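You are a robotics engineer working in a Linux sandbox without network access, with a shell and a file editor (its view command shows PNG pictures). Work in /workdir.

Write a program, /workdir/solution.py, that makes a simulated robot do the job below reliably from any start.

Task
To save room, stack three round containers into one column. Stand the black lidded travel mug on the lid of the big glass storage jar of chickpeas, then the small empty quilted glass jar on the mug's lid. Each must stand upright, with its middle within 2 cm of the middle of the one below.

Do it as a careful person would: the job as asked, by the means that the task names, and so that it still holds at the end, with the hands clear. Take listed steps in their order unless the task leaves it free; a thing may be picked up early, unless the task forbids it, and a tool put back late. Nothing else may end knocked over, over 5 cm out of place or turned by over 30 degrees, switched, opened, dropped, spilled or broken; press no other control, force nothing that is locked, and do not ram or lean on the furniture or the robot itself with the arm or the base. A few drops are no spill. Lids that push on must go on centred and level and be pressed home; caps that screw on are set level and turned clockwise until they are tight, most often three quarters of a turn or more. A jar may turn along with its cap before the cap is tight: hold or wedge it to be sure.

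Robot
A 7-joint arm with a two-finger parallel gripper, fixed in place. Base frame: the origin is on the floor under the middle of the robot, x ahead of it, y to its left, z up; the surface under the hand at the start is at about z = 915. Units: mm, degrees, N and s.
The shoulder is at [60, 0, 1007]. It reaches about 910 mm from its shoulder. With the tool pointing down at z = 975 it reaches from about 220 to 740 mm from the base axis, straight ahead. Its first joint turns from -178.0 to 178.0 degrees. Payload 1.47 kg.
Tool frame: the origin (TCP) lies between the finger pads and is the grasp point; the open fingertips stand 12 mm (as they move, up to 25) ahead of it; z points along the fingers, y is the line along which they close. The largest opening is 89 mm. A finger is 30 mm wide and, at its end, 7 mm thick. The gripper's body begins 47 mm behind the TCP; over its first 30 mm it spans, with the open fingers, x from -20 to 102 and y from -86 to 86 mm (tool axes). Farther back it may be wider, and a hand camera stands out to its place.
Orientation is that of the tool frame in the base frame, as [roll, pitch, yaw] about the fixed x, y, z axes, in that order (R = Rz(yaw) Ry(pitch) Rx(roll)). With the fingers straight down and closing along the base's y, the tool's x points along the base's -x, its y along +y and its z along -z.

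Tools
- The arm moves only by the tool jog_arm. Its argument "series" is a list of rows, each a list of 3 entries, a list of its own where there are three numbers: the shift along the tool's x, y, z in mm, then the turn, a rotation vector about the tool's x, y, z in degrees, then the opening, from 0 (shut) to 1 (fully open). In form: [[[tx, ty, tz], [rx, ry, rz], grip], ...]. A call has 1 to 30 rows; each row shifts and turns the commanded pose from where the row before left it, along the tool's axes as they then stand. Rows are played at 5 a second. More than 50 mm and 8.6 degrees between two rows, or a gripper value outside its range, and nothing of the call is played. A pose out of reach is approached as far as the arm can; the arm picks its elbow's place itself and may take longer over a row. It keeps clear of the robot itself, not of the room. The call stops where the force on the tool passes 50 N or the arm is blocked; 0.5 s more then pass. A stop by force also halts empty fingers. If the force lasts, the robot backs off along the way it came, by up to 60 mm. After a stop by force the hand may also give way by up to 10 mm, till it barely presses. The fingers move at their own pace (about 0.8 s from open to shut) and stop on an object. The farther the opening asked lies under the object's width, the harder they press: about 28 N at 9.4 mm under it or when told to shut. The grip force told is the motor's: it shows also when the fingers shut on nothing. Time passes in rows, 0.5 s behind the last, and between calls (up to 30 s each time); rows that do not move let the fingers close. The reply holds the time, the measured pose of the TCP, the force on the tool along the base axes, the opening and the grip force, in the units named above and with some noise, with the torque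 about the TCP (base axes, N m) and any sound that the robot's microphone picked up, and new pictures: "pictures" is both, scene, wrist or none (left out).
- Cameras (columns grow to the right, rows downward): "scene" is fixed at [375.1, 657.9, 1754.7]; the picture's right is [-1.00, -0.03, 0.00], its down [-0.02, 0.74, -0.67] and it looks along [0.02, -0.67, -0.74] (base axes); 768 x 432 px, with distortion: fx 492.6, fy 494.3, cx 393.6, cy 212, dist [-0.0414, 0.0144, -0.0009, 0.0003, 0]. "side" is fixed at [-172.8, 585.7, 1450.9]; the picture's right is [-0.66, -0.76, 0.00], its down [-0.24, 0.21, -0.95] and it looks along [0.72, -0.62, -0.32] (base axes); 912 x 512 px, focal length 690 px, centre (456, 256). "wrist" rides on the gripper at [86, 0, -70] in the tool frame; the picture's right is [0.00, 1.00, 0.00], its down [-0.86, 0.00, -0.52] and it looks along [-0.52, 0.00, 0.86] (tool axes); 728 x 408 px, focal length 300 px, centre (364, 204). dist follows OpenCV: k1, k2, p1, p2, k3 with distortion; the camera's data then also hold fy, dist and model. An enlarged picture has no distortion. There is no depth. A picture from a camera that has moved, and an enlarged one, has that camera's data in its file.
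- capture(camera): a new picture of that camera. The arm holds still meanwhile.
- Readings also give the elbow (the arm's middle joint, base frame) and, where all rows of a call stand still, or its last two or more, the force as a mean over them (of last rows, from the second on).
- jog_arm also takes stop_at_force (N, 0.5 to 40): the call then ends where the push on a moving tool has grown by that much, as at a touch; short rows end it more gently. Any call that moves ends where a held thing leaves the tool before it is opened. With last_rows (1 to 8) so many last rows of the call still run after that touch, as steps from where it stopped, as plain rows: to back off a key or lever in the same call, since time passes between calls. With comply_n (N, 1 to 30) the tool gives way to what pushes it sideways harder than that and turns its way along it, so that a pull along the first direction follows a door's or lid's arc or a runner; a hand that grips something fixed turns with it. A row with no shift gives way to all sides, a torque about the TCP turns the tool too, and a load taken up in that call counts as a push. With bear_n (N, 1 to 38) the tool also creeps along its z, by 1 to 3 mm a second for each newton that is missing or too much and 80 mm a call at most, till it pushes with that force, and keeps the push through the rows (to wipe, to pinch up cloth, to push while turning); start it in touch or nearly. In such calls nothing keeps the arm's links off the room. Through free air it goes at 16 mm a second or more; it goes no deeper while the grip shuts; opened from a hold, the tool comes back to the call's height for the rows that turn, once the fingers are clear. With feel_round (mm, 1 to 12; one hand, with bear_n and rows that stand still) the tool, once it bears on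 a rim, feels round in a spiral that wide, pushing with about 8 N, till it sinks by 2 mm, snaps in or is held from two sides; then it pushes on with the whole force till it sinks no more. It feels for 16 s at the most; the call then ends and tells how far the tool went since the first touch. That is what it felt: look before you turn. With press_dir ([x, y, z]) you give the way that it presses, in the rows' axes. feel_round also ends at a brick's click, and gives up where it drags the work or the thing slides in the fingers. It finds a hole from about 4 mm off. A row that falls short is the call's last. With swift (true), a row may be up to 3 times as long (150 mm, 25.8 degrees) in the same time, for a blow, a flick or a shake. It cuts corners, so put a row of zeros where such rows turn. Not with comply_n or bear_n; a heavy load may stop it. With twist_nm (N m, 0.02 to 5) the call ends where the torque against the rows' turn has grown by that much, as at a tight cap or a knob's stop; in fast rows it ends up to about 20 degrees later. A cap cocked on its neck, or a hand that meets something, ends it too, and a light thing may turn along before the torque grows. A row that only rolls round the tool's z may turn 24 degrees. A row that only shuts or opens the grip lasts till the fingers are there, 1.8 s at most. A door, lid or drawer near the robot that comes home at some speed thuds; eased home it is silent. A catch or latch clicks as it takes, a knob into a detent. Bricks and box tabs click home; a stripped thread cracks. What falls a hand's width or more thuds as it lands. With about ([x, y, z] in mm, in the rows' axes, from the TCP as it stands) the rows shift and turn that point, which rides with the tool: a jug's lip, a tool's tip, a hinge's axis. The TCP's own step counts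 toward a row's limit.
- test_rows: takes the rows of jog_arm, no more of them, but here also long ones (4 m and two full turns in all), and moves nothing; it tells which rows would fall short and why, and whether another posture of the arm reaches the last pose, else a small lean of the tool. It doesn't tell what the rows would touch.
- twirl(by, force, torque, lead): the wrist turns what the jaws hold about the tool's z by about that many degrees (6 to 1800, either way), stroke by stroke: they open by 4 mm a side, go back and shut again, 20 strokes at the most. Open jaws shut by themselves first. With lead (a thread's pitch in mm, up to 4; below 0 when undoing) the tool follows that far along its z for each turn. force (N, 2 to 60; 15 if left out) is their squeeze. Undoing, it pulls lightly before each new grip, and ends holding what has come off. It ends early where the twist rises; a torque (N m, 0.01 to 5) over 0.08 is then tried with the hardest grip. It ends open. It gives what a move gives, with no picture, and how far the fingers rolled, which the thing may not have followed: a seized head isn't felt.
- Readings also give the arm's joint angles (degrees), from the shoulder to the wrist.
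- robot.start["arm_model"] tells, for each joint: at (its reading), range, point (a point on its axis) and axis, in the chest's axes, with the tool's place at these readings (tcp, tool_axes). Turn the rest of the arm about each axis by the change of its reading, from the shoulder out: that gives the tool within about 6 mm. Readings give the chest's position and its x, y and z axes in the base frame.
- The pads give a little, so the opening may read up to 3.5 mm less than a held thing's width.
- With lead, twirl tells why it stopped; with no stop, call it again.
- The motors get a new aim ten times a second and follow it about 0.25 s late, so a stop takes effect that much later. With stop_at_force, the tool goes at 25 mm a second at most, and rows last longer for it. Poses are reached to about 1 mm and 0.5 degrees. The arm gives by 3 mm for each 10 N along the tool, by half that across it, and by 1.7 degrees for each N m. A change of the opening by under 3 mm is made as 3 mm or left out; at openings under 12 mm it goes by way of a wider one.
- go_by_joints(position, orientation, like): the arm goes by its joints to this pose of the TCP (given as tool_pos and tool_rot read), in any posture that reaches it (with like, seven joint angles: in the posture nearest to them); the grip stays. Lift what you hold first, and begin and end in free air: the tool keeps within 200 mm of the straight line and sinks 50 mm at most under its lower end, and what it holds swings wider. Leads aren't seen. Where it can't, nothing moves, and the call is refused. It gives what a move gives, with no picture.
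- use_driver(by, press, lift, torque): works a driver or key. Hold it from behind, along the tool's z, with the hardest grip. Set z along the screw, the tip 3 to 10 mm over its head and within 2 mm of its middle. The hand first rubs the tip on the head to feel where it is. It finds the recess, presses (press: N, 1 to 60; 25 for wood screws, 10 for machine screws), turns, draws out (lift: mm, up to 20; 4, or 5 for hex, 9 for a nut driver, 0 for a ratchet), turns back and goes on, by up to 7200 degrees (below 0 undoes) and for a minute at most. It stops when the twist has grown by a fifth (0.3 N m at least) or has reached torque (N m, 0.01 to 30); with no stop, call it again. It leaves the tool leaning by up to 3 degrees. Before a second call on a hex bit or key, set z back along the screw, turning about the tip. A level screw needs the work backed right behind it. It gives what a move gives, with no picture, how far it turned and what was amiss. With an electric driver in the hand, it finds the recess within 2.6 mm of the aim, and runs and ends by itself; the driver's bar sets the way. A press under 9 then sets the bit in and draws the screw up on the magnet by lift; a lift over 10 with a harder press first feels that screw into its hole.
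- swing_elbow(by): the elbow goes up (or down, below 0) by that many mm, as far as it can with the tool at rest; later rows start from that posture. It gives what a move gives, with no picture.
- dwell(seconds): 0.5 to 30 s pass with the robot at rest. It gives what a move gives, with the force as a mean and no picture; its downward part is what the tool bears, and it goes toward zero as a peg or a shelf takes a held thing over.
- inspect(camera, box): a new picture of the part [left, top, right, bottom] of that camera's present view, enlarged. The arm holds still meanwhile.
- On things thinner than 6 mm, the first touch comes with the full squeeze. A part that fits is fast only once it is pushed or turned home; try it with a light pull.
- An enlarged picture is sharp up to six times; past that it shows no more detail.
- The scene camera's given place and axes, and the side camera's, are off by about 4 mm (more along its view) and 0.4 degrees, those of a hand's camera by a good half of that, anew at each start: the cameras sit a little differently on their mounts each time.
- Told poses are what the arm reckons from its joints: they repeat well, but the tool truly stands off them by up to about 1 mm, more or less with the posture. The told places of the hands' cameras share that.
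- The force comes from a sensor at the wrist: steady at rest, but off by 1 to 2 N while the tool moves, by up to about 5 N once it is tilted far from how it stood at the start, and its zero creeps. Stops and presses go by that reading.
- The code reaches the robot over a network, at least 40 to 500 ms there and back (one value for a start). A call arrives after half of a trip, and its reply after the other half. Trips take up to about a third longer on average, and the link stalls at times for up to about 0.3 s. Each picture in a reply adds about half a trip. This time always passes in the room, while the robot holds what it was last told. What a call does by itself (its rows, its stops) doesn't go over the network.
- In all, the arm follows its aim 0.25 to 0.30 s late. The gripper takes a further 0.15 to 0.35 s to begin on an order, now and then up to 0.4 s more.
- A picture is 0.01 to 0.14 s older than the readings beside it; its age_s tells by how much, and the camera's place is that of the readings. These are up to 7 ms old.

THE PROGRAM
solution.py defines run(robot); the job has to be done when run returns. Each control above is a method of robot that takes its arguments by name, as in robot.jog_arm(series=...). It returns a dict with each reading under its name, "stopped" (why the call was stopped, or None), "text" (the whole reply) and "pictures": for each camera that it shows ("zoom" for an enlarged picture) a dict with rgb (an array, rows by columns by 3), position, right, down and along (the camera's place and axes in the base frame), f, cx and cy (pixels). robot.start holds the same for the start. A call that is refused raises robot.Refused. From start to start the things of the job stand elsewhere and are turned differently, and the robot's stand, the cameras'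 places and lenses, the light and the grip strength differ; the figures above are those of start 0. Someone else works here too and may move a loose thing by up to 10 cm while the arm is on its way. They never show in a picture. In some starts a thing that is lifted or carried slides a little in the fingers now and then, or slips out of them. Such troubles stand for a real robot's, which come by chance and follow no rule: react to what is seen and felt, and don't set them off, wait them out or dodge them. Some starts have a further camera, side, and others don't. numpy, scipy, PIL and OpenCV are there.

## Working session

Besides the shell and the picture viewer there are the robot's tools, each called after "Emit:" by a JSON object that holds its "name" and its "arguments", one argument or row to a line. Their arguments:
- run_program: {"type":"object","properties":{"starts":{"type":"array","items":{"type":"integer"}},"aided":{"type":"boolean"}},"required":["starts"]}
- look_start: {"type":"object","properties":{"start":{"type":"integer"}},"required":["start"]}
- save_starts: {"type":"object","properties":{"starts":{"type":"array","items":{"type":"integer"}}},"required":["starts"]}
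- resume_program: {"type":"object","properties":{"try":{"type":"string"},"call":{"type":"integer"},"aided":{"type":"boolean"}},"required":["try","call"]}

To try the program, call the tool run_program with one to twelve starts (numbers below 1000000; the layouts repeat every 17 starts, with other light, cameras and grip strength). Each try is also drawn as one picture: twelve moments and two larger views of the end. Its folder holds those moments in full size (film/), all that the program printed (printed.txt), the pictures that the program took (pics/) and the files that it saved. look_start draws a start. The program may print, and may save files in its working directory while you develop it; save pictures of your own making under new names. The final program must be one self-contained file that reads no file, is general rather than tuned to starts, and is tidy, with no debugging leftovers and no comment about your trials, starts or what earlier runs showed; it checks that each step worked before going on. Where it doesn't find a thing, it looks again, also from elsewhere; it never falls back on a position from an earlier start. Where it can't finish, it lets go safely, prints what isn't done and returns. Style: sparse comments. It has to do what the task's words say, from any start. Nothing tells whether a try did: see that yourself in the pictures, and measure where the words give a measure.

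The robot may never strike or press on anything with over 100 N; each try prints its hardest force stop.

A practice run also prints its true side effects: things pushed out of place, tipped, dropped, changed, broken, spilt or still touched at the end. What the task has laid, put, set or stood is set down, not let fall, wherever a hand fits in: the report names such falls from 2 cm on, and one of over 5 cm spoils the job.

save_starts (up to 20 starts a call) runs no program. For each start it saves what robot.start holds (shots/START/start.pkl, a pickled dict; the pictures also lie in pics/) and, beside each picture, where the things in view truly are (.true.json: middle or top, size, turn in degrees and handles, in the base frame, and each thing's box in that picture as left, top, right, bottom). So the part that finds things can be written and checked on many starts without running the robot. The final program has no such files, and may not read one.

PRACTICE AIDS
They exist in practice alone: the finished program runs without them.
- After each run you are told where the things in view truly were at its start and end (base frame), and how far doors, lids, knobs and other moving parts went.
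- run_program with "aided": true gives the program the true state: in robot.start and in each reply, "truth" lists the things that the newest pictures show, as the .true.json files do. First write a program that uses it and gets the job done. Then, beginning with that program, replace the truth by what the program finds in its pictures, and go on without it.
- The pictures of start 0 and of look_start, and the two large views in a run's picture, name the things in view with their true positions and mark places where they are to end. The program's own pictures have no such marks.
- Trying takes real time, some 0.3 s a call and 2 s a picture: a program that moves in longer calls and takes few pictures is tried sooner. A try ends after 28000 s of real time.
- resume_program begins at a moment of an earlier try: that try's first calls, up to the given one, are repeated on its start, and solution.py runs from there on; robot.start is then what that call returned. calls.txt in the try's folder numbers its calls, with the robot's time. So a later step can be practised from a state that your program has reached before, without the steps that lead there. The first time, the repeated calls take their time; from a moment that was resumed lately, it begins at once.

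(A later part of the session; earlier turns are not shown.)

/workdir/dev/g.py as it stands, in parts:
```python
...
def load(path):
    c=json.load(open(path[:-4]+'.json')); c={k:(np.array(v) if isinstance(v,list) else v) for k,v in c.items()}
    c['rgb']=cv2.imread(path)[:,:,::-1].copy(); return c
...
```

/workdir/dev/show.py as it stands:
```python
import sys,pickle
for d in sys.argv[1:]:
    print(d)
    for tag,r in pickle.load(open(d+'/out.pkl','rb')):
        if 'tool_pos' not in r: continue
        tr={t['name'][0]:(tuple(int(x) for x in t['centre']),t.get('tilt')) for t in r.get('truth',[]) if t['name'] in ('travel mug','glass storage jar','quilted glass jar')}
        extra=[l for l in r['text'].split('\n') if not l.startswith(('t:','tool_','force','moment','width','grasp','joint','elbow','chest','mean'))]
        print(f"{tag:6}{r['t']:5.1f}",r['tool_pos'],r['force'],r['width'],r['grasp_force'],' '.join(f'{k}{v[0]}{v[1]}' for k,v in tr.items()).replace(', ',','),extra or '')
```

```bash
cd /workdir; cat > solution.py <<'E'
import numpy as np, pickle, os
from scipy.spatial.transform import Rotation as Rot
np.set_printoptions(precision=1,suppress=True)
UP=np.array([0,0,1.]); SH=np.array([60.,0,1007])
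def tool_axes(pitch, heading):
    p,h=np.radians([pitch,heading])
    z=np.array([np.cos(p)*np.cos(h),np.cos(p)*np.sin(h),-np.sin(p)])
    x=np.array([np.sin(p)*np.cos(h),np.sin(p)*np.sin(h),np.cos(p)])
    return np.column_stack([x,np.cross(z,x),z])
def rows_to(p0,R0,p,R,n,grip):
    rv=Rot.from_matrix(R0.T@R).as_rotvec()
    return [[((R0@Rot.from_rotvec(rv*k/n).as_matrix()).T@(p-p0)/n).tolist(),np.degrees(rv/n).tolist(),grip] for k in range(n)]
HAND=np.array([(x,s*y,z,r) for s in (-1,1) for x,y,z,r in [(8,47,4,8),(-8,47,4,8),(8,50,-10,9),(-8,50,-10,9),(8,54,-25,11),(-8,54,-25,11),(0,64,-40,14),(0,73,-58,14),(0,60,-80,16),(0,35,-70,26),(0,25,-105,36)]]+[(0,0,-145,45),(0,0,-190,48),(0,0,-245,55),(-48,0,-115,32),(86,0,-72,28),(-76,0,-247,70)],float)
def clearance(p,R,obs):
    P=p+HAND[:,:3]@R.T
    arm=np.linspace(P[-1],SH+[0,0,270],8)
    P=np.vstack([P,arm]); r=np.r_[HAND[:,3],np.full(8,70)]
    best=1e3
    for c,rad,top in obs:
        d=np.hypot(np.maximum(np.linalg.norm(P[:,:2]-c[:2],axis=1)-rad,0),np.maximum(P[:,2]-top,0))-r
        best=min(best,d.min())
    return best
class H:
    def __init__(s,robot):
        s.r=robot; s.last=robot.start; s.grip=1; s.log=[]; s.truth={}; s.note(robot.start,'start')
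    def note(s,r,tag):
        if 'tool_pos' in r: s.last=r
        s.log.append((tag,{k:v for k,v in r.items()}))
        for t in r.get('truth',[]): s.truth[t['name']]=t
        return r
    def pose(s): return np.array(s.last['tool_pos']),Rot.from_euler('xyz',s.last['tool_rot'],degrees=True).as_matrix()
    def move(s,p,R=None,step=30,tag='move',pictures='wrist',**kw):
        p0,R0=s.pose(); R=R0 if R is None else R
        n=int(min(30,max(1,np.ceil(np.linalg.norm(p-p0)/step),np.ceil(np.degrees(Rot.from_matrix(R0.T@R).magnitude())/6))))
        return s.note(s.r.jog_arm(series=rows_to(p0,R0,p,R,n,s.grip),pictures=pictures,**kw),tag)
    def fingers(s,g):
        s.grip=g
        return s.note(s.r.jog_arm(series=[[[0,0,0],[0,0,0],g]]*3,pictures='wrist'),'grip')
    def reach(s,poses):
        rows=[];a=s.pose()
        for b in poses: rows+=rows_to(*a,*b,2,s.grip); a=b
        return s.r.test_rows(series=rows)
    def at(s,n): return np.array(s.truth[n]['centre'])
def head(p): return np.degrees(np.arctan2(p[1],p[0]-60))
def run(robot):
    h=H(robot)
    try: job(h,robot)
    finally: pickle.dump(h.log,open('out.pkl','wb'))
def job(h,robot):
    R=tool_axes(52,0)
    h.note(robot.go_by_joints(position=[340,0,1340],orientation=Rot.from_matrix(R).as_euler('xyz',degrees=True).tolist(),like=[0,-50,0,110,0,75,0]),'home')
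    h.note(robot.capture(camera='wrist'),'survey')
    for name,sup,top,rad,suptop in (('travel mug','glass storage jar',1090,37,1095),('quilted glass jar','travel mug',1013,37,1270)):
        for attempt in range(4):
            if h.truth[name]['tilt']>20: print('tipped'); return
            c=h.at(name); b=h.at('glass storage jar'); obs=[(b,50,suptop)]
            cands=[]
            for P in range(35,76,5):
                d=(47-6-rad*np.cos(np.radians(P)))/np.sin(np.radians(P))
                for hd in range(-80,81,5):
                    R=tool_axes(P,hd); g=np.r_[c[:2],top-d]
                    cl=min(clearance(g-R[:,2]*k,R,obs) for k in (0,30,60,90))
                    cands.append((abs(P-50)*1.0+abs(hd-head(c))*.4+3*max(0,25-cl),P,hd,d,cl))
            cands.sort(); bad=set()
            for cost,P,hd,d,cl in cands:
                if P in bad: continue
                R=tool_axes(P,hd); g=np.r_[c[:2],top-d]; pre=g-R[:,2]*90; zt=suptop+top-d-915; R2=tool_axes(P,head(b)); q=np.r_[b[:2],zt]
                t=h.reach([(np.r_[pre[:2],1320],R),(pre,R),(g,R),(np.r_[g[:2],zt+45],R),(q+UP*45,R2),(q,R2),(q-R2[:,2]*70,R2)])
                print(name,P,hd,round(d),round(cl),t['text'][:200])
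                if 'would fall short' not in t['text']: break
                bad.add(P)
            h.move(np.r_[h.pose()[0][:2],max(h.pose()[0][2],1320)],tag='rise',pictures='none') if h.pose()[0][2]<1300 else None
            h.move(np.r_[pre[:2],1320],R,tag='over')
            moved=False
            for k in (90,50):
                h.move(g-R[:,2]*k,R,tag=f'pre{k}')
                if np.linalg.norm(h.at(name)-c)>4: moved=True;break
            if not moved:
                r=h.move(g,R,step=10,stop_at_force=5,tag='in')
                if r['stopped'] or np.linalg.norm(h.at(name)-c)>4: moved=True; h.move(g-R[:,2]*60,R,step=10,tag='undo')
            if moved:
                print('MOVED',name,c,h.at(name)); h.move(h.pose()[0]+UP*80,tag='again'); continue
            h.fingers(0)
            r=h.move(g+UP*20,R,step=8,tag='lift')
            if r['width']>70: r=h.move(np.r_[g[:2],zt+45],R,tag='up',pictures='both')
            b=h.at(sup)
            if r['width']>70:
                side=np.r_[b[:2],zt+45]+R2[:,1]*np.sign((b-c)@R2[:,1])*-140-np.r_[R2[:2,2],0]/np.cos(np.radians(P))*60
                r=h.move(side,R2,tag='side')
            b=h.at(sup)
            if r['width']>70: r=h.move(np.r_[b[:2],zt+45],R2,tag='carry',pictures='both')
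            if r['width']<70:
                print('LOST',name,r['text'][-300:]); h.fingers(1); h.move(h.pose()[0]-R[:,2]*70+UP*50,tag='lost',pictures='both'); continue
            b=h.at(sup); off=h.at(name)-h.pose()[0]
            h.move(np.r_[b[:2]-off[:2],zt+28],R2,tag='hover',pictures='none')
            h.move(np.r_[b[:2]-off[:2],zt-10],R2,step=2,stop_at_force=4,tag='down')
            h.fingers(1)
            h.move(h.pose()[0]-R2[:,2]*70,R2,step=10,tag='out')
            h.move(h.pose()[0]-np.r_[R2[:2,2],0]/np.cos(np.radians(P))*120,tool_axes(45,head(b)),tag='back',pictures='both')
            break
E
```

```text
(no output)
```

Emit:
{"name": "run_program", "arguments": {
  "starts": [2,5,6,8,9,10,11,12,13,14,15,16],
  "aided": true
}}

```text
start 2: the program ran to its end; ended at 76 s after 37 calls; force stops 0; side effects: none; picture: runs/005_start2/film.png
truly, at the start (base frame, mm): travel mug middle [516.0, 251.0, 991.0], turned 30.0 degrees; glass storage jar middle [510.0, -57.0, 997.0], turned -81.0 degrees; quilted glass jar middle [611.0, -388.0, 964.0], turned -70.0 degrees; lid middle [516.0, 251.0, 1075.0], turned 30.0 degrees; lid middle [510.0, -57.0, 1082.0], turned -81.0 degrees
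truly, at the end (base frame, mm): travel mug middle [510.0, -55.0, 1171.0], turned -7.0 degrees; glass storage jar middle [510.0, -57.0, 997.0], turned -81.0 degrees; quilted glass jar middle [510.0, -55.0, 1319.0], turned -42.0 degrees; lid middle [510.0, -55.0, 1255.0], turned -7.0 degrees; lid middle [510.0, -57.0, 1082.0], turned -81.0 degrees
truly, parts that move: top drawer slides from 0 (shut) to 575 (open) mm: 0 at the start, 0 to 0 on the way, 0 at the end; kettle switch turns from 0 (shut) to 14 (open) degrees: 0 at the start, 0 to 0 on the way, 0 at the end; kettle lid turns from 0 (shut) to 82 (open) degrees: -0 at the start, -0 to -0 on the way, -0 at the end
travel mug 50 30 22 156 every row is in reach
quilted glass jar 50 -35 22 93 would fall short: row 8, 9 (row 8: the arm is stretched; short by 62.0 mm and 0.0 degrees; another posture of the arm reaches the last pose)
quilted glass jar 45 -35 21 93 would fall short: row 8, 9 (row 8: the arm is stretched; short by 34.0 mm and 0.0 degrees; another posture of the arm reaches the last pose)
quilted glass jar 55 -35 24 93 would fall short: row 8, 9 (row 8: the arm is stretched; short by 93.0 mm and 0.0 degrees; another posture of the arm reaches the last pose)
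quilted glass jar 40 -35 20 94 would fall short: row 8 (row 8: the arm is stretched; short by 6.0 mm and 0.0 degrees; another posture of the arm reaches the last pose)
quilted glass jar 60 -35 26 93 would fall short: row 2, 8, 9 (row 2: the arm is stretched; short by 11.0 mm and 1.0 degrees; another posture of the arm reaches the last pose)
quilted glass jar 35 -35 19 93 every row is in reach

start 5: the program crashed; ended at 0 s after 1 calls; force stops 0; side effects: none; picture: runs/005_start5/film.png
truly, at the start (base frame, mm): travel mug middle [365.0, 62.0, 991.0], turned 146.0 degrees; glass storage jar middle [514.0, -97.0, 997.0], turned 84.0 degrees; quilted glass jar middle [390.0, -331.0, 964.0], turned 50.0 degrees; lid middle [514.0, -97.0, 1082.0], turned 84.0 degrees; lid middle [365.0, 62.0, 1075.0], turned 146.0 degrees
truly, at the end (base frame, mm): travel mug middle [365.0, 62.0, 991.0], turned 146.0 degrees; glass storage jar middle [514.0, -97.0, 997.0], turned 84.0 degrees; quilted glass jar middle [390.0, -331.0, 964.0], turned 50.0 degrees; lid middle [514.0, -97.0, 1082.0], turned 84.0 degrees; lid middle [365.0, 62.0, 1075.0], turned 146.0 degrees
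Traceback (most recent call last):
  File "solution.py", line 47, in run
    try: job(h,robot)
         ~~~^^^^^^^^^
  File "solution.py", line 51, in job
    h.note(robot.go_by_joints(position=[340,0,1340],orientation=Rot.from_matrix(R).as_euler('xyz',degrees=True).tolist(),like=[0,-50,0,110,0,75,0]),'home')
           ~~~~~~~~~~~~~~~~~~^^^^^^^^^^^^^^^^^^^^^^^^^^^^^^^^^^^^^^^^^^^^^^^^^^^^^^^^^^^^^^^^^^^^^^^^^^^^^^^^^^^^^^^^^^^^^^^^^^^^^^^^^^^^^^^^^^^^^^
Refused: it found no way there; nothing moved

start 6: the program crashed; ended at 0 s after 1 calls; force stops 0; side effects: none; picture: runs/005_start6/film.png
truly, at the start (base frame, mm): travel mug middle [399.0, 237.0, 991.0], turned 5.0 degrees; glass storage jar middle [462.0, 13.0, 997.0], turned -161.0 degrees; quilted glass jar middle [415.0, -412.0, 964.0], turned -103.0 degrees; lid middle [399.0, 237.0, 1075.0], turned 5.0 degrees; lid middle [462.0, 13.0, 1082.0], turned -161.0 degrees
truly, at the end (base frame, mm): travel mug middle [399.0, 237.0, 991.0], turned 5.0 degrees; glass storage jar middle [462.0, 13.0, 997.0], turned -161.0 degrees; quilted glass jar middle [415.0, -412.0, 964.0], turned -103.0 degrees; lid middle [399.0, 237.0, 1075.0], turned 5.0 degrees; lid middle [462.0, 13.0, 1082.0], turned -161.0 degrees
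Traceback (most recent call last):
  File "solution.py", line 47, in run
    try: job(h,robot)
         ~~~^^^^^^^^^
  File "solution.py", line 51, in job
    h.note(robot.go_by_joints(position=[340,0,1340],orientation=Rot.from_matrix(R).as_euler('xyz',degrees=True).tolist(),like=[0,-50,0,110,0,75,0]),'home')
           ~~~~~~~~~~~~~~~~~~^^^^^^^^^^^^^^^^^^^^^^^^^^^^^^^^^^^^^^^^^^^^^^^^^^^^^^^^^^^^^^^^^^^^^^^^^^^^^^^^^^^^^^^^^^^^^^^^^^^^^^^^^^^^^^^^^^^^^^
Refused: it found no way there; nothing moved

start 8: the program crashed; ended at 0 s after 1 calls; force stops 0; side effects: none; picture: runs/005_start8/film.png
truly, at the start (base frame, mm): travel mug middle [474.0, 105.0, 991.0], turned 2.0 degrees; glass storage jar middle [481.0, -10.0, 997.0], turned -6.0 degrees; quilted glass jar middle [590.0, -217.0, 964.0], turned 167.0 degrees; lid middle [481.0, -10.0, 1082.0], turned -6.0 degrees; lid middle [474.0, 105.0, 1075.0], turned 2.0 degrees
truly, at the end (base frame, mm): travel mug middle [474.0, 105.0, 991.0], turned 2.0 degrees; glass storage jar middle [481.0, -10.0, 997.0], turned -6.0 degrees; quilted glass jar middle [590.0, -217.0, 964.0], turned 167.0 degrees; lid middle [481.0, -10.0, 1082.0], turned -6.0 degrees; lid middle [474.0, 105.0, 1075.0], turned 2.0 degrees
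Traceback (most recent call last):
  File "solution.py", line 47, in run
    try: job(h,robot)
         ~~~^^^^^^^^^
  File "solution.py", line 51, in job
    h.note(robot.go_by_joints(position=[340,0,1340],orientation=Rot.from_matrix(R).as_euler('xyz',degrees=True).tolist(),like=[0,-50,0,110,0,75,0]),'home')
           ~~~~~~~~~~~~~~~~~~^^^^^^^^^^^^^^^^^^^^^^^^^^^^^^^^^^^^^^^^^^^^^^^^^^^^^^^^^^^^^^^^^^^^^^^^^^^^^^^^^^^^^^^^^^^^^^^^^^^^^^^^^^^^^^^^^^^^^^
Refused: it found no way there; nothing moved

start 9: the program ran to its end; ended at 85 s after 43 calls; force stops 0; side effects: none; picture: runs/005_start9/film.png
truly, at the start (base frame, mm): travel mug middle [469.0, 242.0, 991.0], turned 126.0 degrees; glass storage jar middle [509.0, 73.0, 997.0], turned -155.0 degrees; quilted glass jar middle [451.0, -171.0, 964.0], turned -76.0 degrees; lid middle [509.0, 73.0, 1082.0], turned -155.0 degrees; lid middle [469.0, 242.0, 1075.0], turned 126.0 degrees
truly, at the end (base frame, mm): travel mug middle [509.0, 74.0, 1171.0], turned 105.0 degrees; glass storage jar middle [509.0, 73.0, 997.0], turned -155.0 degrees; quilted glass jar middle [509.0, 75.0, 1319.0], turned -43.0 degrees; lid middle [509.0, 74.0, 1255.0], turned 105.0 degrees; lid middle [509.0, 73.0, 1082.0], turned -155.0 degrees
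travel mug 50 30 22 33 every row is in reach
quilted glass jar 50 -25 22 109 every row is in reach
LOST quilted glass jar 0.3, 39.4, 8.6]
elbow: [-80.1, 27.0, 1267.9]
joints allow a turn about the tool's z of: [220.0, -220.0]
chest position: [0.0, 0.0, 1007.0]
chest axes: [[1.0, 0.0, -0.0001], [0.0, 1.0, 0.0], [0.0001, 0.0, 1.0]]
stopped in row 5: the held thing left the tool; the commanded pose is now the measured one
quilted glass jar 50 -25 22 116 every row is in reach

start 10: the program crashed; ended at 0 s after 1 calls; force stops 0; side effects: none; picture: runs/005_start10/film.png
truly, at the start (base frame, mm): travel mug middle [472.0, 342.0, 991.0], turned 127.0 degrees; glass storage jar middle [542.0, 113.0, 997.0], turned 179.0 degrees; quilted glass jar middle [554.0, -4.0, 964.0], turned -80.0 degrees; lid middle [542.0, 113.0, 1082.0], turned 179.0 degrees; lid middle [472.0, 342.0, 1075.0], turned 127.0 degrees
truly, at the end (base frame, mm): travel mug middle [472.0, 342.0, 991.0], turned 127.0 degrees; glass storage jar middle [542.0, 113.0, 997.0], turned 179.0 degrees; quilted glass jar middle [554.0, -4.0, 964.0], turned -80.0 degrees; lid middle [542.0, 113.0, 1082.0], turned 179.0 degrees; lid middle [472.0, 342.0, 1075.0], turned 127.0 degrees
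Traceback (most recent call last):
  File "solution.py", line 47, in run
    try: job(h,robot)
         ~~~^^^^^^^^^
  File "solution.py", line 51, in job
    h.note(robot.go_by_joints(position=[340,0,1340],orientation=Rot.from_matrix(R).as_euler('xyz',degrees=True).tolist(),like=[0,-50,0,110,0,75,0]),'home')
           ~~~~~~~~~~~~~~~~~~^^^^^^^^^^^^^^^^^^^^^^^^^^^^^^^^^^^^^^^^^^^^^^^^^^^^^^^^^^^^^^^^^^^^^^^^^^^^^^^^^^^^^^^^^^^^^^^^^^^^^^^^^^^^^^^^^^^^^^
Refused: it found no way there; nothing moved

start 11: the program crashed; ended at 1 s after 1 calls; force stops 0; side effects: none; picture: runs/005_start11/film.png
truly, at the start (base frame, mm): travel mug middle [378.0, 351.0, 991.0], turned -128.0 degrees; glass storage jar middle [474.0, 53.0, 997.0], turned 100.0 degrees; quilted glass jar middle [499.0, -293.0, 964.0], turned 14.0 degrees; lid middle [378.0, 351.0, 1075.0], turned -128.0 degrees; lid middle [474.0, 53.0, 1082.0], turned 100.0 degrees
truly, at the end (base frame, mm): travel mug middle [378.0, 351.0, 991.0], turned -128.0 degrees; glass storage jar middle [474.0, 53.0, 997.0], turned 100.0 degrees; quilted glass jar middle [499.0, -293.0, 964.0], turned 14.0 degrees; lid middle [378.0, 351.0, 1075.0], turned -128.0 degrees; lid middle [474.0, 53.0, 1082.0], turned 100.0 degrees
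Traceback (most recent call last):
  File "solution.py", line 47, in run
    try: job(h,robot)
         ~~~^^^^^^^^^
  File "solution.py", line 51, in job
    h.note(robot.go_by_joints(position=[340,0,1340],orientation=Rot.from_matrix(R).as_euler('xyz',degrees=True).tolist(),like=[0,-50,0,110,0,75,0]),'home')
           ~~~~~~~~~~~~~~~~~~^^^^^^^^^^^^^^^^^^^^^^^^^^^^^^^^^^^^^^^^^^^^^^^^^^^^^^^^^^^^^^^^^^^^^^^^^^^^^^^^^^^^^^^^^^^^^^^^^^^^^^^^^^^^^^^^^^^^^^
Refused: it found no way there; nothing moved

start 12: the program crashed; ended at 0 s after 1 calls; force stops 0; side effects: none; picture: runs/005_start12/film.png
truly, at the start (base frame, mm): travel mug middle [408.0, 273.0, 991.0], turned -103.0 degrees; glass storage jar middle [430.0, 129.0, 997.0], turned -65.0 degrees; quilted glass jar middle [443.0, -132.0, 964.0], turned 151.0 degrees; lid middle [408.0, 273.0, 1075.0], turned -103.0 degrees; lid middle [430.0, 129.0, 1082.0], turned -65.0 degrees
truly, at the end (base frame, mm): travel mug middle [408.0, 273.0, 991.0], turned -103.0 degrees; glass storage jar middle [430.0, 129.0, 997.0], turned -65.0 degrees; quilted glass jar middle [443.0, -132.0, 964.0], turned 151.0 degrees; lid middle [408.0, 273.0, 1075.0], turned -103.0 degrees; lid middle [430.0, 129.0, 1082.0], turned -65.0 degrees
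Traceback (most recent call last):
  File "solution.py", line 47, in run
    try: job(h,robot)
         ~~~^^^^^^^^^
  File "solution.py", line 51, in job
    h.note(robot.go_by_joints(position=[340,0,1340],orientation=Rot.from_matrix(R).as_euler('xyz',degrees=True).tolist(),like=[0,-50,0,110,0,75,0]),'home')
           ~~~~~~~~~~~~~~~~~~^^^^^^^^^^^^^^^^^^^^^^^^^^^^^^^^^^^^^^^^^^^^^^^^^^^^^^^^^^^^^^^^^^^^^^^^^^^^^^^^^^^^^^^^^^^^^^^^^^^^^^^^^^^^^^^^^^^^^^
Refused: it found no way there; nothing moved

start 13: the program ran to its end; ended at 71 s after 37 calls; force stops 0; side effects: none; picture: runs/005_start13/film.png
truly, at the start (base frame, mm): travel mug middle [424.0, 248.0, 991.0], turned 24.0 degrees; glass storage jar middle [651.0, -41.0, 997.0], turned 12.0 degrees; quilted glass jar middle [413.0, -51.0, 964.0], turned 151.0 degrees; lid middle [424.0, 248.0, 1075.0], turned 24.0 degrees; lid middle [651.0, -41.0, 1082.0], turned 12.0 degrees
truly, at the end (base frame, mm): travel mug middle [650.0, -41.0, 1171.0], turned -15.0 degrees; glass storage jar middle [651.0, -41.0, 997.0], turned 12.0 degrees; quilted glass jar middle [649.0, -41.0, 1319.0], turned 172.0 degrees; lid middle [650.0, -41.0, 1255.0], turned -15.0 degrees; lid middle [651.0, -41.0, 1082.0], turned 12.0 degrees
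truly, parts that move: spray bottle trigger turns from 0 (shut) to 20 (open) degrees: -0 at the start, -0 to -0 on the way, -0 at the end
travel mug 50 35 22 236 every row is in reach
quilted glass jar 50 -10 22 141 every row is in reach
MOVED quilted glass jar [413. -51. 964.] [ 416. -111.  964.]
quilted glass jar 50 -25 22 159 every row is in reach

start 14: the program ran to its end; ended at 82 s after 33 calls; force stops 0; side effects: none; picture: runs/005_start14/film.png
truly, at the start (base frame, mm): travel mug middle [517.0, 187.0, 991.0], turned 44.0 degrees; glass storage jar middle [669.0, 2.0, 997.0], turned 152.0 degrees; quilted glass jar middle [548.0, -189.0, 964.0], turned 132.0 degrees; lid middle [517.0, 187.0, 1075.0], turned 44.0 degrees; lid middle [669.0, 2.0, 1082.0], turned 152.0 degrees
truly, at the end (base frame, mm): travel mug middle [669.0, 2.0, 1171.0], turned 24.0 degrees; glass storage jar middle [669.0, 2.0, 997.0], turned 152.0 degrees; quilted glass jar middle [669.0, 2.0, 1319.0], turned 154.0 degrees; lid middle [669.0, 2.0, 1255.0], turned 24.0 degrees; lid middle [669.0, 2.0, 1082.0], turned 152.0 degrees
truly, parts that move: kettle switch turns from 0 (shut) to 14 (open) degrees: 0 at the start, 0 to 0 on the way, 0 at the end
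travel mug 50 20 22 129 every row is in reach
quilted glass jar 50 -20 22 107 would fall short: row 10 (row 10: the arm is stretched; short by 16.0 mm and 1.0 degrees; another posture of the arm reaches the last pose)
quilted glass jar 45 -20 21 109 every row is in reach

start 15: the program crashed; ended at 0 s after 1 calls; force stops 0; side effects: none; picture: runs/005_start15/film.png
truly, at the start (base frame, mm): travel mug middle [499.0, 372.0, 991.0], turned -7.0 degrees; glass storage jar middle [435.0, 37.0, 997.0], turned -160.0 degrees; quilted glass jar middle [413.0, -117.0, 964.0], turned -26.0 degrees; lid middle [435.0, 37.0, 1082.0], turned -160.0 degrees; lid middle [499.0, 372.0, 1075.0], turned -7.0 degrees
truly, at the end (base frame, mm): travel mug middle [499.0, 372.0, 991.0], turned -7.0 degrees; glass storage jar middle [435.0, 37.0, 997.0], turned -160.0 degrees; quilted glass jar middle [413.0, -117.0, 964.0], turned -26.0 degrees; lid middle [435.0, 37.0, 1082.0], turned -160.0 degrees; lid middle [499.0, 372.0, 1075.0], turned -7.0 degrees
Traceback (most recent call last):
  File "solution.py", line 47, in run
    try: job(h,robot)
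         ~~~^^^^^^^^^
  File "solution.py", line 51, in job
    h.note(robot.go_by_joints(position=[340,0,1340],orientation=Rot.from_matrix(R).as_euler('xyz',degrees=True).tolist(),like=[0,-50,0,110,0,75,0]),'home')
           ~~~~~~~~~~~~~~~~~~^^^^^^^^^^^^^^^^^^^^^^^^^^^^^^^^^^^^^^^^^^^^^^^^^^^^^^^^^^^^^^^^^^^^^^^^^^^^^^^^^^^^^^^^^^^^^^^^^^^^^^^^^^^^^^^^^^^^^^
Refused: it found no way there; nothing moved

start 16: the program ran to its end; ended at 67 s after 32 calls; force stops 0; side effects: quilted jar tipped; picture: runs/005_start16/film.png
truly, at the start (base frame, mm): travel mug middle [500.0, 307.0, 991.0], turned 109.0 degrees; glass storage jar middle [431.0, -40.0, 997.0], turned -159.0 degrees; quilted glass jar middle [431.0, -316.0, 964.0], turned 63.0 degrees; lid middle [500.0, 307.0, 1075.0], turned 109.0 degrees; lid middle [431.0, -40.0, 1082.0], turned -159.0 degrees
truly, at the end (base frame, mm): travel mug middle [431.0, -39.0, 1171.0], turned 68.0 degrees; glass storage jar middle [431.0, -40.0, 997.0], turned -159.0 degrees; quilted glass jar middle [441.0, -350.0, 955.0], turned 144.0 degrees; lid middle [431.0, -39.0, 1255.0], turned 68.0 degrees; lid middle [431.0, -40.0, 1082.0], turned -159.0 degrees; dinner plate middle [715.0, -255.0, 927.0], turned -90.0 degrees
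truly, parts that move: top drawer slides from 0 (shut) to 575 (open) mm: 0 at the start, 0 to 0 on the way, 0 at the end; kettle switch turns from 0 (shut) to 14 (open) degrees: 0 at the start, 0 to 0 on the way, 0 at the end; kettle lid turns from 0 (shut) to 82 (open) degrees: -0 at the start, -0 to -0 on the way, -0 at the end
travel mug 50 35 22 158 every row is in reach
quilted glass jar 50 -40 22 95 every row is in reach
MOVED quilted glass jar [ 431. -316.  964.] [ 437. -310.  964.]
quilted glass jar 50 -30 22 39 every row is in reach
LOST quilted glass jar .0, -13.5, 37.7, 9.8]
elbow: [-10.9, -4.9, 1296.1]
joints allow a turn about the tool's z of: [220.0, -220.0]
chest position: [-0.0, 0.0, 1006.9]
chest axes: [[1.0, 0.0, 0.0], [0.0, 1.0, 0.0], [0.0, 0.0, 1.0]]
stopped in row 6: the held thing left the tool; the commanded pose is now the measured one
tipped
```

```bash
cd /workdir; sed -i 's/extra or .\x27)/[e[:50] for e in extra] or "")/' dev/show.py; python3 dev/show.py runs/005_start9 runs/005_start16 | cut -c1-200 | sed 's/t([0-9,-]*)0 g([0-9,-]*)0//' | awk 'NR>17 && NR<44 || NR>60'; python3 dev/show.py runs/005_start13 runs/005_start14 runs/005_start2| grep -E 'runs|lift|up|carry|down|side' | cut -c1-130
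```

```text
over   37.1 [398.5, -146.7, 1321.1] [-0.8, -0.3, -0.2] 88.7 0.1  q(451,-171,964)0 
pre90  39.6 [399.3, -147.4, 1058.4] [-0.9, -0.5, -0.6] 88.7 0.1  q(451,-171,964)0 
pre50  40.8 [421.6, -156.9, 1028.1] [-0.8, -0.8, -0.7] 88.7 0.2  q(451,-171,964)0 
in     43.5 [450.5, -171.3, 991.6] [-0.9, -0.7, -0.7] 88.7 0.0  q(451,-171,964)0 
grip   45.5 [450.6, -171.1, 991.8] [-0.9, -0.4, -0.7] 78.5 19.9  q(451,-171,964)0 
lift   46.8 [451.9, -170.6, 1010.6] [-0.7, -0.7, -2.8] 78.5 20.2  q(452,-171,983)0 
up     48.5 [451.8, -171.4, 1139.1] [-0.4, -0.7, -0.9] 29.6 1.9  q(457,-182,965)1 ['stopped in row 5: the held thing left the tool; th']
grip   50.7 [451.6, -171.4, 1139.2] [-1.0, -1.0, -0.8] 88.7 0.0  q(457,-182,964)0 
lost   52.3 [410.2, -151.8, 1243.4] [-0.8, -0.5, -0.9] 88.7 0.0  q(457,-182,964)0 
rise   53.8 [410.4, -152.3, 1319.5] [-0.7, -0.7, -0.9] 88.7 0.0  q(457,-182,964)0 
over   54.8 [404.5, -157.1, 1319.6] [-0.7, -0.6, -0.7] 88.7 0.0  q(457,-182,964)0 
pre90  57.3 [404.8, -159.3, 1059.0] [-0.7, -0.6, -0.8] 88.7 0.0  q(457,-182,964)0 
pre50  58.4 [427.5, -168.2, 1028.8] [-0.6, -0.6, -0.9] 88.7 0.0  q(457,-182,964)0 
in     61.2 [457.3, -182.5, 990.8] [-0.9, -0.8, -0.7] 88.7 0.1  q(457,-182,964)0 
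grip   63.5 [457.3, -182.3, 991.0] [-0.8, -0.7, -0.5] 79.2 19.3  q(457,-182,964)0 
lift   64.8 [457.2, -181.9, 1010.3] [-0.6, -0.7, -2.6] 79.2 19.8  q(457,-182,983)0 
up     68.2 [459.1, -183.2, 1390.7] [-1.0, -0.8, -2.7] 78.5 18.4  q(459,-183,1363)1 
side   70.2 [472.2, -74.2, 1391.1] [-1.0, -0.5, -2.0] 78.5 18.7  q(472,-74,1364)1 
carry  72.9 [508.2, 73.5, 1391.0] [-0.9, -0.5, -2.0] 78.5 18.9  q(508,73,1361)1 
hover  74.1 [509.4, 74.7, 1373.3] [-1.0, -0.6, -2.3] 78.5 18.8  q(509,74,1343)0 
down   77.8 [508.8, 74.4, 1349.2] [-1.1, -0.7, -1.3] 78.5 18.6  q(509,74,1319)0 ['heard: pop', 'stopped in row 15: the force on the tool changed b']
grip   79.5 [509.0, 74.5, 1349.2] [-1.1, -0.6, -0.2] 88.7 0.1  q(509,75,1319)0 ['heard: snap']
out    81.9 [464.9, 67.9, 1402.6] [-1.0, -0.3, -0.5] 88.7 0.1  q(509,75,1319)0 
back   84.4 [346.2, 48.1, 1403.1] [-0.9, -0.4, -0.7] 88.7 0.0  q(509,75,1319)0 
runs/005_start16
start   0.0 [234.9, 218.0, 1280.0] [0.0, 0.0, 0.0] 88.8 0.1  q(431,-316,964)0 
again  45.5 [386.7, -277.1, 1140.4] [-0.1, 0.0, -0.3] 88.8 0.0  q(499,-253,964)0 
rise   47.9 [386.9, -276.8, 1319.7] [0.0, 0.5, -1.3] 88.8 0.0  q(499,-253,964)0 
over   49.4 [448.4, -224.6, 1321.5] [-0.4, -0.3, 0.0] 88.8 0.0  q(499,-253,964)0 
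pre90  52.1 [449.4, -225.2, 1058.1] [-0.2, 0.1, -0.4] 88.8 0.1  q(499,-253,964)0 
pre50  53.5 [471.6, -236.7, 1029.2] [-0.1, -0.2, -0.1] 88.8 0.1  q(499,-253,964)0 
in     56.7 [498.8, -253.4, 990.7] [0.2, -0.3, 0.1] 88.8 0.1  q(499,-253,964)0 
grip   58.9 [498.8, -252.8, 990.1] [0.0, -0.1, -0.3] 80.0 27.4  q(499,-253,964)0 
lift   60.5 [499.3, -252.9, 1010.4] [0.2, -0.1, -2.2] 80.0 27.8  q(499,-253,984)0 
up     62.5 [499.3, -252.8, 1155.2] [0.1, -0.7, -0.5] 34.5 2.5  q(441,-350,955)89 ['stopped in row 6: the held thing left the tool; th']
grip   65.2 [499.5, -252.6, 1155.3] [0.1, -0.3, -0.3] 88.5 0.1  q(441,-350,955)89 
lost   67.1 [460.0, -230.2, 1258.6] [-0.1, 0.0, -0.3] 88.5 0.0  q(441,-350,955)89 
runs/005_start13
lift   15.0 [424.4, 247.3, 1086.2] [0.1, 0.8, -2.9] 80.0 25.0 t(424,248,1009)1 g(651,-41,997)0 q(413,-51,964)0 
up     17.8 [423.2, 248.4, 1293.2] [0.4, 0.1, -2.3] 80.0 25.0 t(423,250,1216)1 g(651,-41,997)0 q(413,-51,964)0 
side   20.3 [602.2, 102.9, 1292.7] [0.2, 0.1, -3.1] 80.0 24.6 t(602,103,1216)0 g(651,-41,997)0 q(413,-51,964)0 
carry  22.3 [649.6, -41.4, 1293.2] [0.1, 0.3, -2.6] 80.0 24.6 t(650,-41,1216)1 g(651,-41,997)0 q(413,-51,964)0 
down   27.9 [650.4, -41.5, 1248.6] [0.4, 0.4, -2.1] 80.0 24.7 t(651,-42,1171)0 g(651,-41,997)0 q(413,-51,964)0 ['stopped in row 17
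lift   53.0 [418.2, -151.2, 1010.1] [0.3, 0.1, -1.4] 79.2 24.4 t(650,-41,1171)0 g(651,-41,997)0 q(418,-151,983)0 
up     56.4 [418.6, -148.7, 1390.1] [-0.3, -0.1, -1.4] 79.2 24.6 t(650,-41,1171)0 g(651,-41,997)0 q(419,-149,1363)1 
side   58.5 [580.6, -176.5, 1389.6] [0.8, 0.0, -2.0] 79.2 24.5 t(650,-41,1171)0 g(651,-41,997)0 q(581,-177,1362)1 
carry  60.4 [649.6, -40.9, 1392.4] [-0.2, 0.2, -1.6] 79.2 24.8 t(650,-41,1171)0 g(651,-41,997)0 q(650,-41,1365)0 
down   65.2 [648.5, -40.6, 1346.0] [-0.3, 0.1, 0.1] 79.2 25.2 t(650,-41,1171)0 g(651,-41,997)0 q(649,-41,1319)0 ['heard: pop', 'st
runs/005_start14
lift   19.8 [517.5, 187.2, 1087.8] [-0.3, -0.8, -3.2] 81.5 27.7 t(518,187,1011)0 g(669,2,997)0 q(548,-189,964)0 
up     22.7 [516.8, 185.9, 1292.0] [-0.4, -0.8, -3.1] 81.5 27.5 t(518,186,1215)0 g(669,2,997)0 q(548,-189,964)0 
side   25.3 [608.8, 142.5, 1292.0] [0.2, -0.8, -3.2] 81.5 27.7 t(609,142,1215)0 g(669,2,997)0 q(548,-189,964)0 
carry  27.8 [669.0, 2.0, 1292.5] [-0.5, -0.8, -3.0] 81.5 27.0 t(670,2,1216)0 g(669,2,997)0 q(548,-189,964)0 
down   34.3 [668.4, 3.1, 1248.3] [0.1, -0.7, -1.8] 81.5 27.5 t(669,3,1171)0 g(669,2,997)0 q(548,-189,964)0 ['stopped in row 18: th
lift   59.0 [547.9, -189.6, 1012.3] [-0.4, -0.8, -1.8] 78.9 27.5 t(669,2,1171)0 g(669,2,997)0 q(549,-190,984)0 
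up     62.9 [547.1, -188.2, 1391.1] [0.0, -0.7, -1.9] 78.5 26.9 t(669,2,1171)0 g(669,2,997)0 q(548,-189,1358)1 
side   65.2 [609.6, -137.6, 1392.9] [-0.4, -0.7, -2.1] 78.5 27.2 t(669,2,1171)0 g(669,2,997)0 q(610,-138,1360)1 
carry  67.8 [668.6, 2.0, 1392.4] [-0.9, -0.8, -1.7] 78.5 27.5 t(669,2,1171)0 g(669,2,997)0 q(670,2,1359)2 
down   73.6 [667.5, 1.8, 1352.7] [-0.1, -0.7, -1.3] 78.5 27.5 t(669,2,1171)0 g(669,2,997)0 q(668,2,1319)1 ['heard: pop', 'stopped 
runs/005_start2
lift   18.7 [516.5, 251.4, 1086.2] [-0.3, -0.5, -3.1] 81.5 27.5 t(517,251,1010)0 g(510,-57,997)0 q(611,-388,964)0 
up     21.0 [516.6, 250.9, 1292.4] [0.3, -0.4, -3.0] 81.5 27.6 t(517,251,1216)0 g(510,-57,997)0 q(611,-388,964)0 
side   23.5 [466.7, 89.4, 1291.9] [0.1, -0.3, -3.2] 81.5 27.3 t(467,90,1216)1 g(510,-57,997)0 q(611,-388,964)0 
carry  25.6 [510.8, -56.3, 1292.1] [0.1, 0.0, -3.4] 81.5 27.5 t(511,-57,1216)0 g(510,-57,997)0 q(611,-388,964)0 
down   31.6 [510.0, -55.0, 1247.4] [0.2, -0.1, -2.6] 81.5 27.9 t(510,-55,1171)0 g(510,-57,997)0 q(611,-388,964)0 ['stopped in row 
lift   54.0 [611.2, -387.6, 1014.2] [1.0, 0.0, -2.8] 80.1 27.5 t(510,-55,1171)0 g(510,-57,997)0 q(611,-388,983)0 
up     57.6 [613.1, -388.8, 1394.4] [0.5, -0.2, -2.6] 80.1 27.7 t(510,-55,1171)0 g(510,-57,997)0 q(612,-389,1364)0 
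side   60.7 [432.2, -186.7, 1393.9] [0.4, -0.5, -3.1] 80.1 27.5 t(510,-55,1171)0 g(510,-57,997)0 q(431,-187,1363)0 
carry  62.8 [509.8, -54.1, 1395.0] [0.5, 0.1, -2.6] 80.1 26.9 t(510,-55,1171)0 g(510,-57,997)0 q(509,-54,1364)0 
down   68.4 [509.7, -54.8, 1349.9] [0.2, -0.1, -0.6] 80.1 27.5 t(510,-55,1171)0 g(510,-57,997)0 q(509,-55,1319)0 ['stopped in row 
```

```bash
cd /workdir; python3 - <<'E'
import pickle,glob
for d in sorted(glob.glob('runs/00[45]*/out.pkl')):
    log=pickle.load(open(d,'rb'))
    for k,(tag,r) in enumerate(log):
        if 'heard' in r.get('text',''):
            print(d,k,tag,r['t'],r['tool_pos'],r['force'],[l for l in r['text'].split('\n') if 'heard' in l],[(t['centre'],t['tilt'],t['foot_top_z']) for t in r['truth'] if t['name']=='lid'], [k for k in r if 'hear' in k])
E
```

```text
runs/004_start2/out.pkl 30 down 71.0 [502.6, -18.7, 1330.8] [0.1, -0.2, -2.6] ['heard: thud, thud'] [([510.0, -57.0, 1082.0], 0, [1069.0, 1094.0])] ['heard']
runs/004_start2/out.pkl 32 grip 75.4 [502.8, -18.9, 1330.4] [0.3, 0.0, -0.7] ['heard: thud, thud'] [([510.0, -58.0, 1082.0], 0, [1069.0, 1094.0])] ['heard']
runs/004_start3/out.pkl 30 down 72.7 [528.7, -44.2, 1346.5] [0.4, -0.5, -1.4] ['heard: pop'] [([529.0, -44.0, 1255.0], 0, [1240.0, 1270.0]), ([528.0, -43.0, 1082.0], 0, [1069.0, 1094.0])] ['heard']
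runs/004_start3/out.pkl 31 dwell 75.0 [528.8, -44.1, 1346.8] [0.4, -0.3, -1.7] ['heard: snap'] [([529.0, -44.0, 1255.0], 0, [1240.0, 1270.0]), ([528.0, -43.0, 1082.0], 0, [1069.0, 1094.0])] ['heard']
runs/005_start13/out.pkl 31 down 65.2 [648.5, -40.6, 1346.0] [-0.3, 0.1, 0.1] ['heard: pop'] [([650.0, -41.0, 1255.0], 0, [1240.0, 1270.0]), ([651.0, -41.0, 1082.0], 0, [1069.0, 1094.0])] ['heard']
runs/005_start13/out.pkl 32 grip 66.6 [649.2, -41.2, 1346.3] [-0.1, 0.2, 0.2] ['heard: snap'] [([650.0, -41.0, 1255.0], 0, [1240.0, 1270.0]), ([651.0, -41.0, 1082.0], 0, [1069.0, 1094.0])] ['heard']
runs/005_start14/out.pkl 27 down 73.6 [667.5, 1.8, 1352.7] [-0.1, -0.7, -1.3] ['heard: pop'] [([669.0, 2.0, 1255.0], 0, [1240.0, 1270.0]), ([669.0, 2.0, 1082.0], 0, [1069.0, 1094.0])] ['heard']
runs/005_start14/out.pkl 28 grip 76.0 [667.4, 1.7, 1352.8] [-0.5, -0.6, -0.3] ['heard: snap'] [([669.0, 2.0, 1255.0], 0, [1240.0, 1270.0]), ([669.0, 2.0, 1082.0], 0, [1069.0, 1094.0])] ['heard']
runs/005_start16/out.pkl 13 down 31.7 [432.4, -38.9, 1248.4] [-0.3, 0.0, -2.6] ['heard: pop'] [([433.0, -39.0, 1255.0], 1, [1239.0, 1271.0]), ([431.0, -40.0, 1082.0], 0, [1069.0, 1094.0])] ['heard']
runs/005_start16/out.pkl 14 grip 33.6 [432.5, -39.0, 1248.6] [0.0, 0.3, -0.4] ['heard: snap'] [([431.0, -39.0, 1255.0], 0, [1240.0, 1270.0]), ([431.0, -40.0, 1082.0], 0, [1069.0, 1094.0])] ['heard']
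runs/005_start9/out.pkl 37 down 77.8 [508.8, 74.4, 1349.2] [-1.1, -0.7, -1.3] ['heard: pop'] [([509.0, 74.0, 1255.0], 0, [1240.0, 1270.0]), ([509.0, 73.0, 1082.0], 0, [1069.0, 1094.0])] ['heard']
runs/005_start9/out.pkl 38 grip 79.5 [509.0, 74.5, 1349.2] [-1.1, -0.6, -0.2] ['heard: snap'] [([509.0, 74.0, 1255.0], 0, [1240.0, 1270.0]), ([509.0, 73.0, 1082.0], 0, [1069.0, 1094.0])] ['heard']
```

View /workdir/runs/005_start16/film.png

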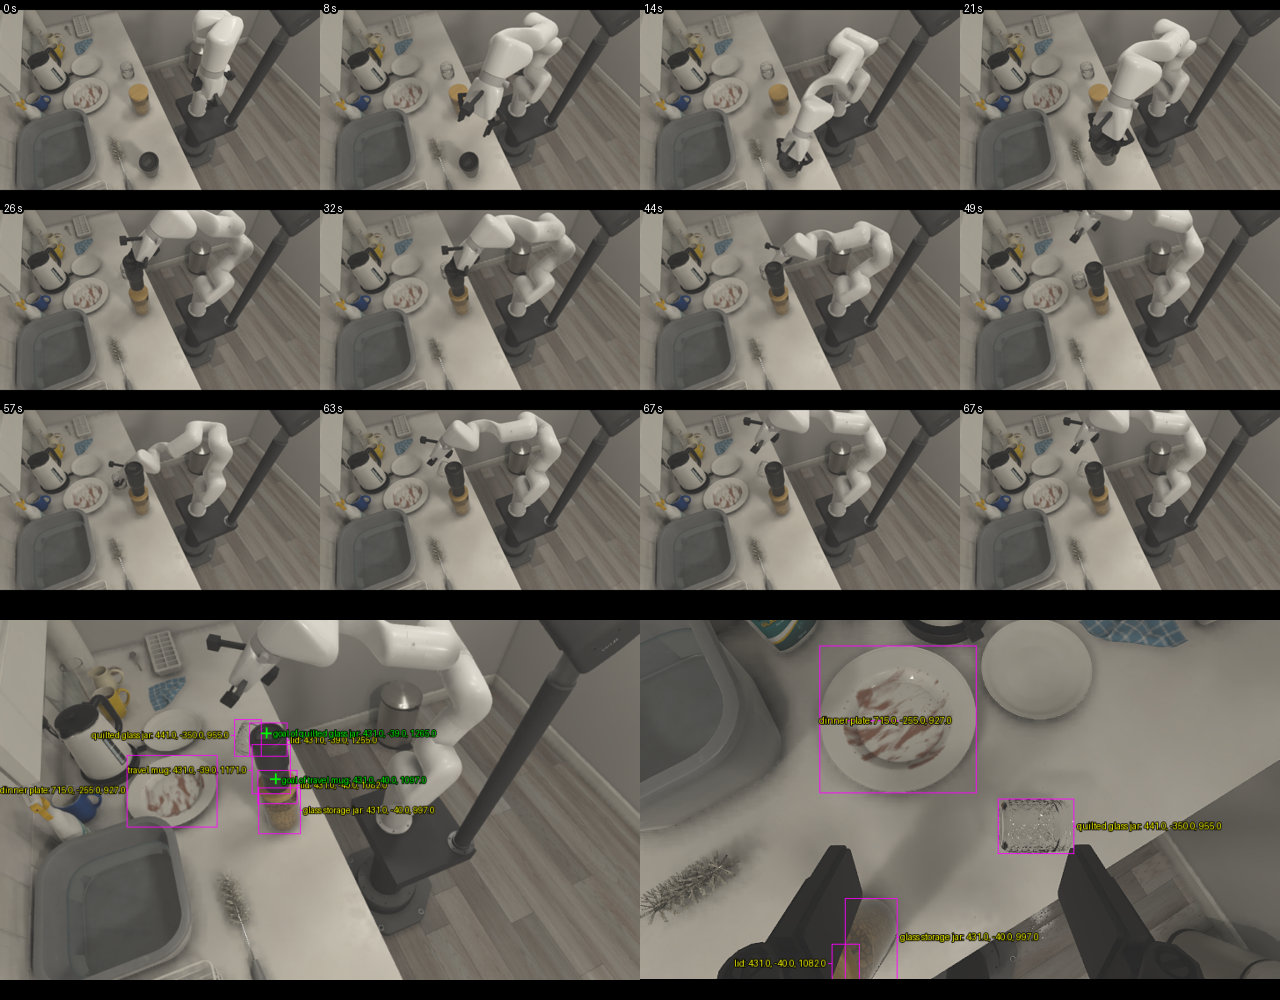

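```bash
cd /workdir; python3 - <<'E'
s=open('solution.py').read()
s=s.replace("""    h.note(robot.go_by_joints(position=[340,0,1340],orientation=Rot.from_matrix(R).as_euler('xyz',degrees=True).tolist(),like=[0,-50,0,110,0,75,0]),'home')
""","""    h.note(robot.jog_arm(series=[[[0,0,0],[0,0,-20*np.sign(robot.start['joint angles'][6])],1]]*9,pictures='wrist'),'roll')
    h.move(np.array([340,0,1340.]),R,tag='home')
    print(h.last['joint angles'])
    try:
        h.note(robot.go_by_joints(position=[340,0,1340],orientation=Rot.from_matrix(R).as_euler('xyz',degrees=True).tolist(),like=[0,-50,0,110,0,75,0]),'home')
    except robot.Refused as e: print('refused',e)
    print(h.last['joint angles'])
""")
s=s.replace("""            r=h.move(g+UP*20,R,step=8,tag='lift')
            if r['width']>70: r=h.move(np.r_[g[:2],zt+45],R,tag='up',pictures='both')
""","""            r=h.move(g+UP*130,R,step=5,tag='lift')
            if r['width']>70 and not r['stopped']: r=h.move(np.r_[pull(g)[:2],zt+45],R,tag='up',pictures='both')
""")
s=s.replace("(np.r_[g[:2],zt+45],R),(q+","(g+UP*130,R),(np.r_[pull(g)[:2],zt+45],R),(q+")
s=s.replace("def run(robot):","def pull(p):\n    d=p[:2]-SH[:2]; return np.r_[SH[:2]+d*min(1,560/np.linalg.norm(d)),p[2]]\ndef run(robot):")
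s=s.replace("r['width']>70:","r['width']>70 and not r['stopped']:").replace("if r['width']<70:","if r['width']<70 or r['stopped']:").replace("r['text'][-300:]","r['stopped'],r['tool_pos'][2]-g[2],r['width']")
s=s.replace("""            h.move(np.r_[b[:2]-off[:2],zt+28],R2,tag='hover',pictures='none')
            h.move(np.r_[b[:2]-off[:2],zt-10],R2,step=2,stop_at_force=4,tag='down')
""","""            zc=suptop+(76 if name=='travel mug' else 49)-off[2]
            h.move(np.r_[b[:2]-off[:2],zc+10],R2,step=5,stop_at_force=4,tag='hover',pictures='none')
            r=h.move(np.r_[b[:2]-off[:2],zc-10],R2,step=.8,stop_at_force=3,tag='down')
            print('down',r['tool_pos'][2]-zc,r.get('heard'),r['stopped'][:20],h.truth[name]['tilt'],off)
""")
s=s.replace("print(name,P,hd,round(d),round(cl),t['text'][:200])","print(name,P,hd,round(d),round(cl),t['text'][:70])")
open('solution.py','w').write(s)
E
```

```text
(no output)
```

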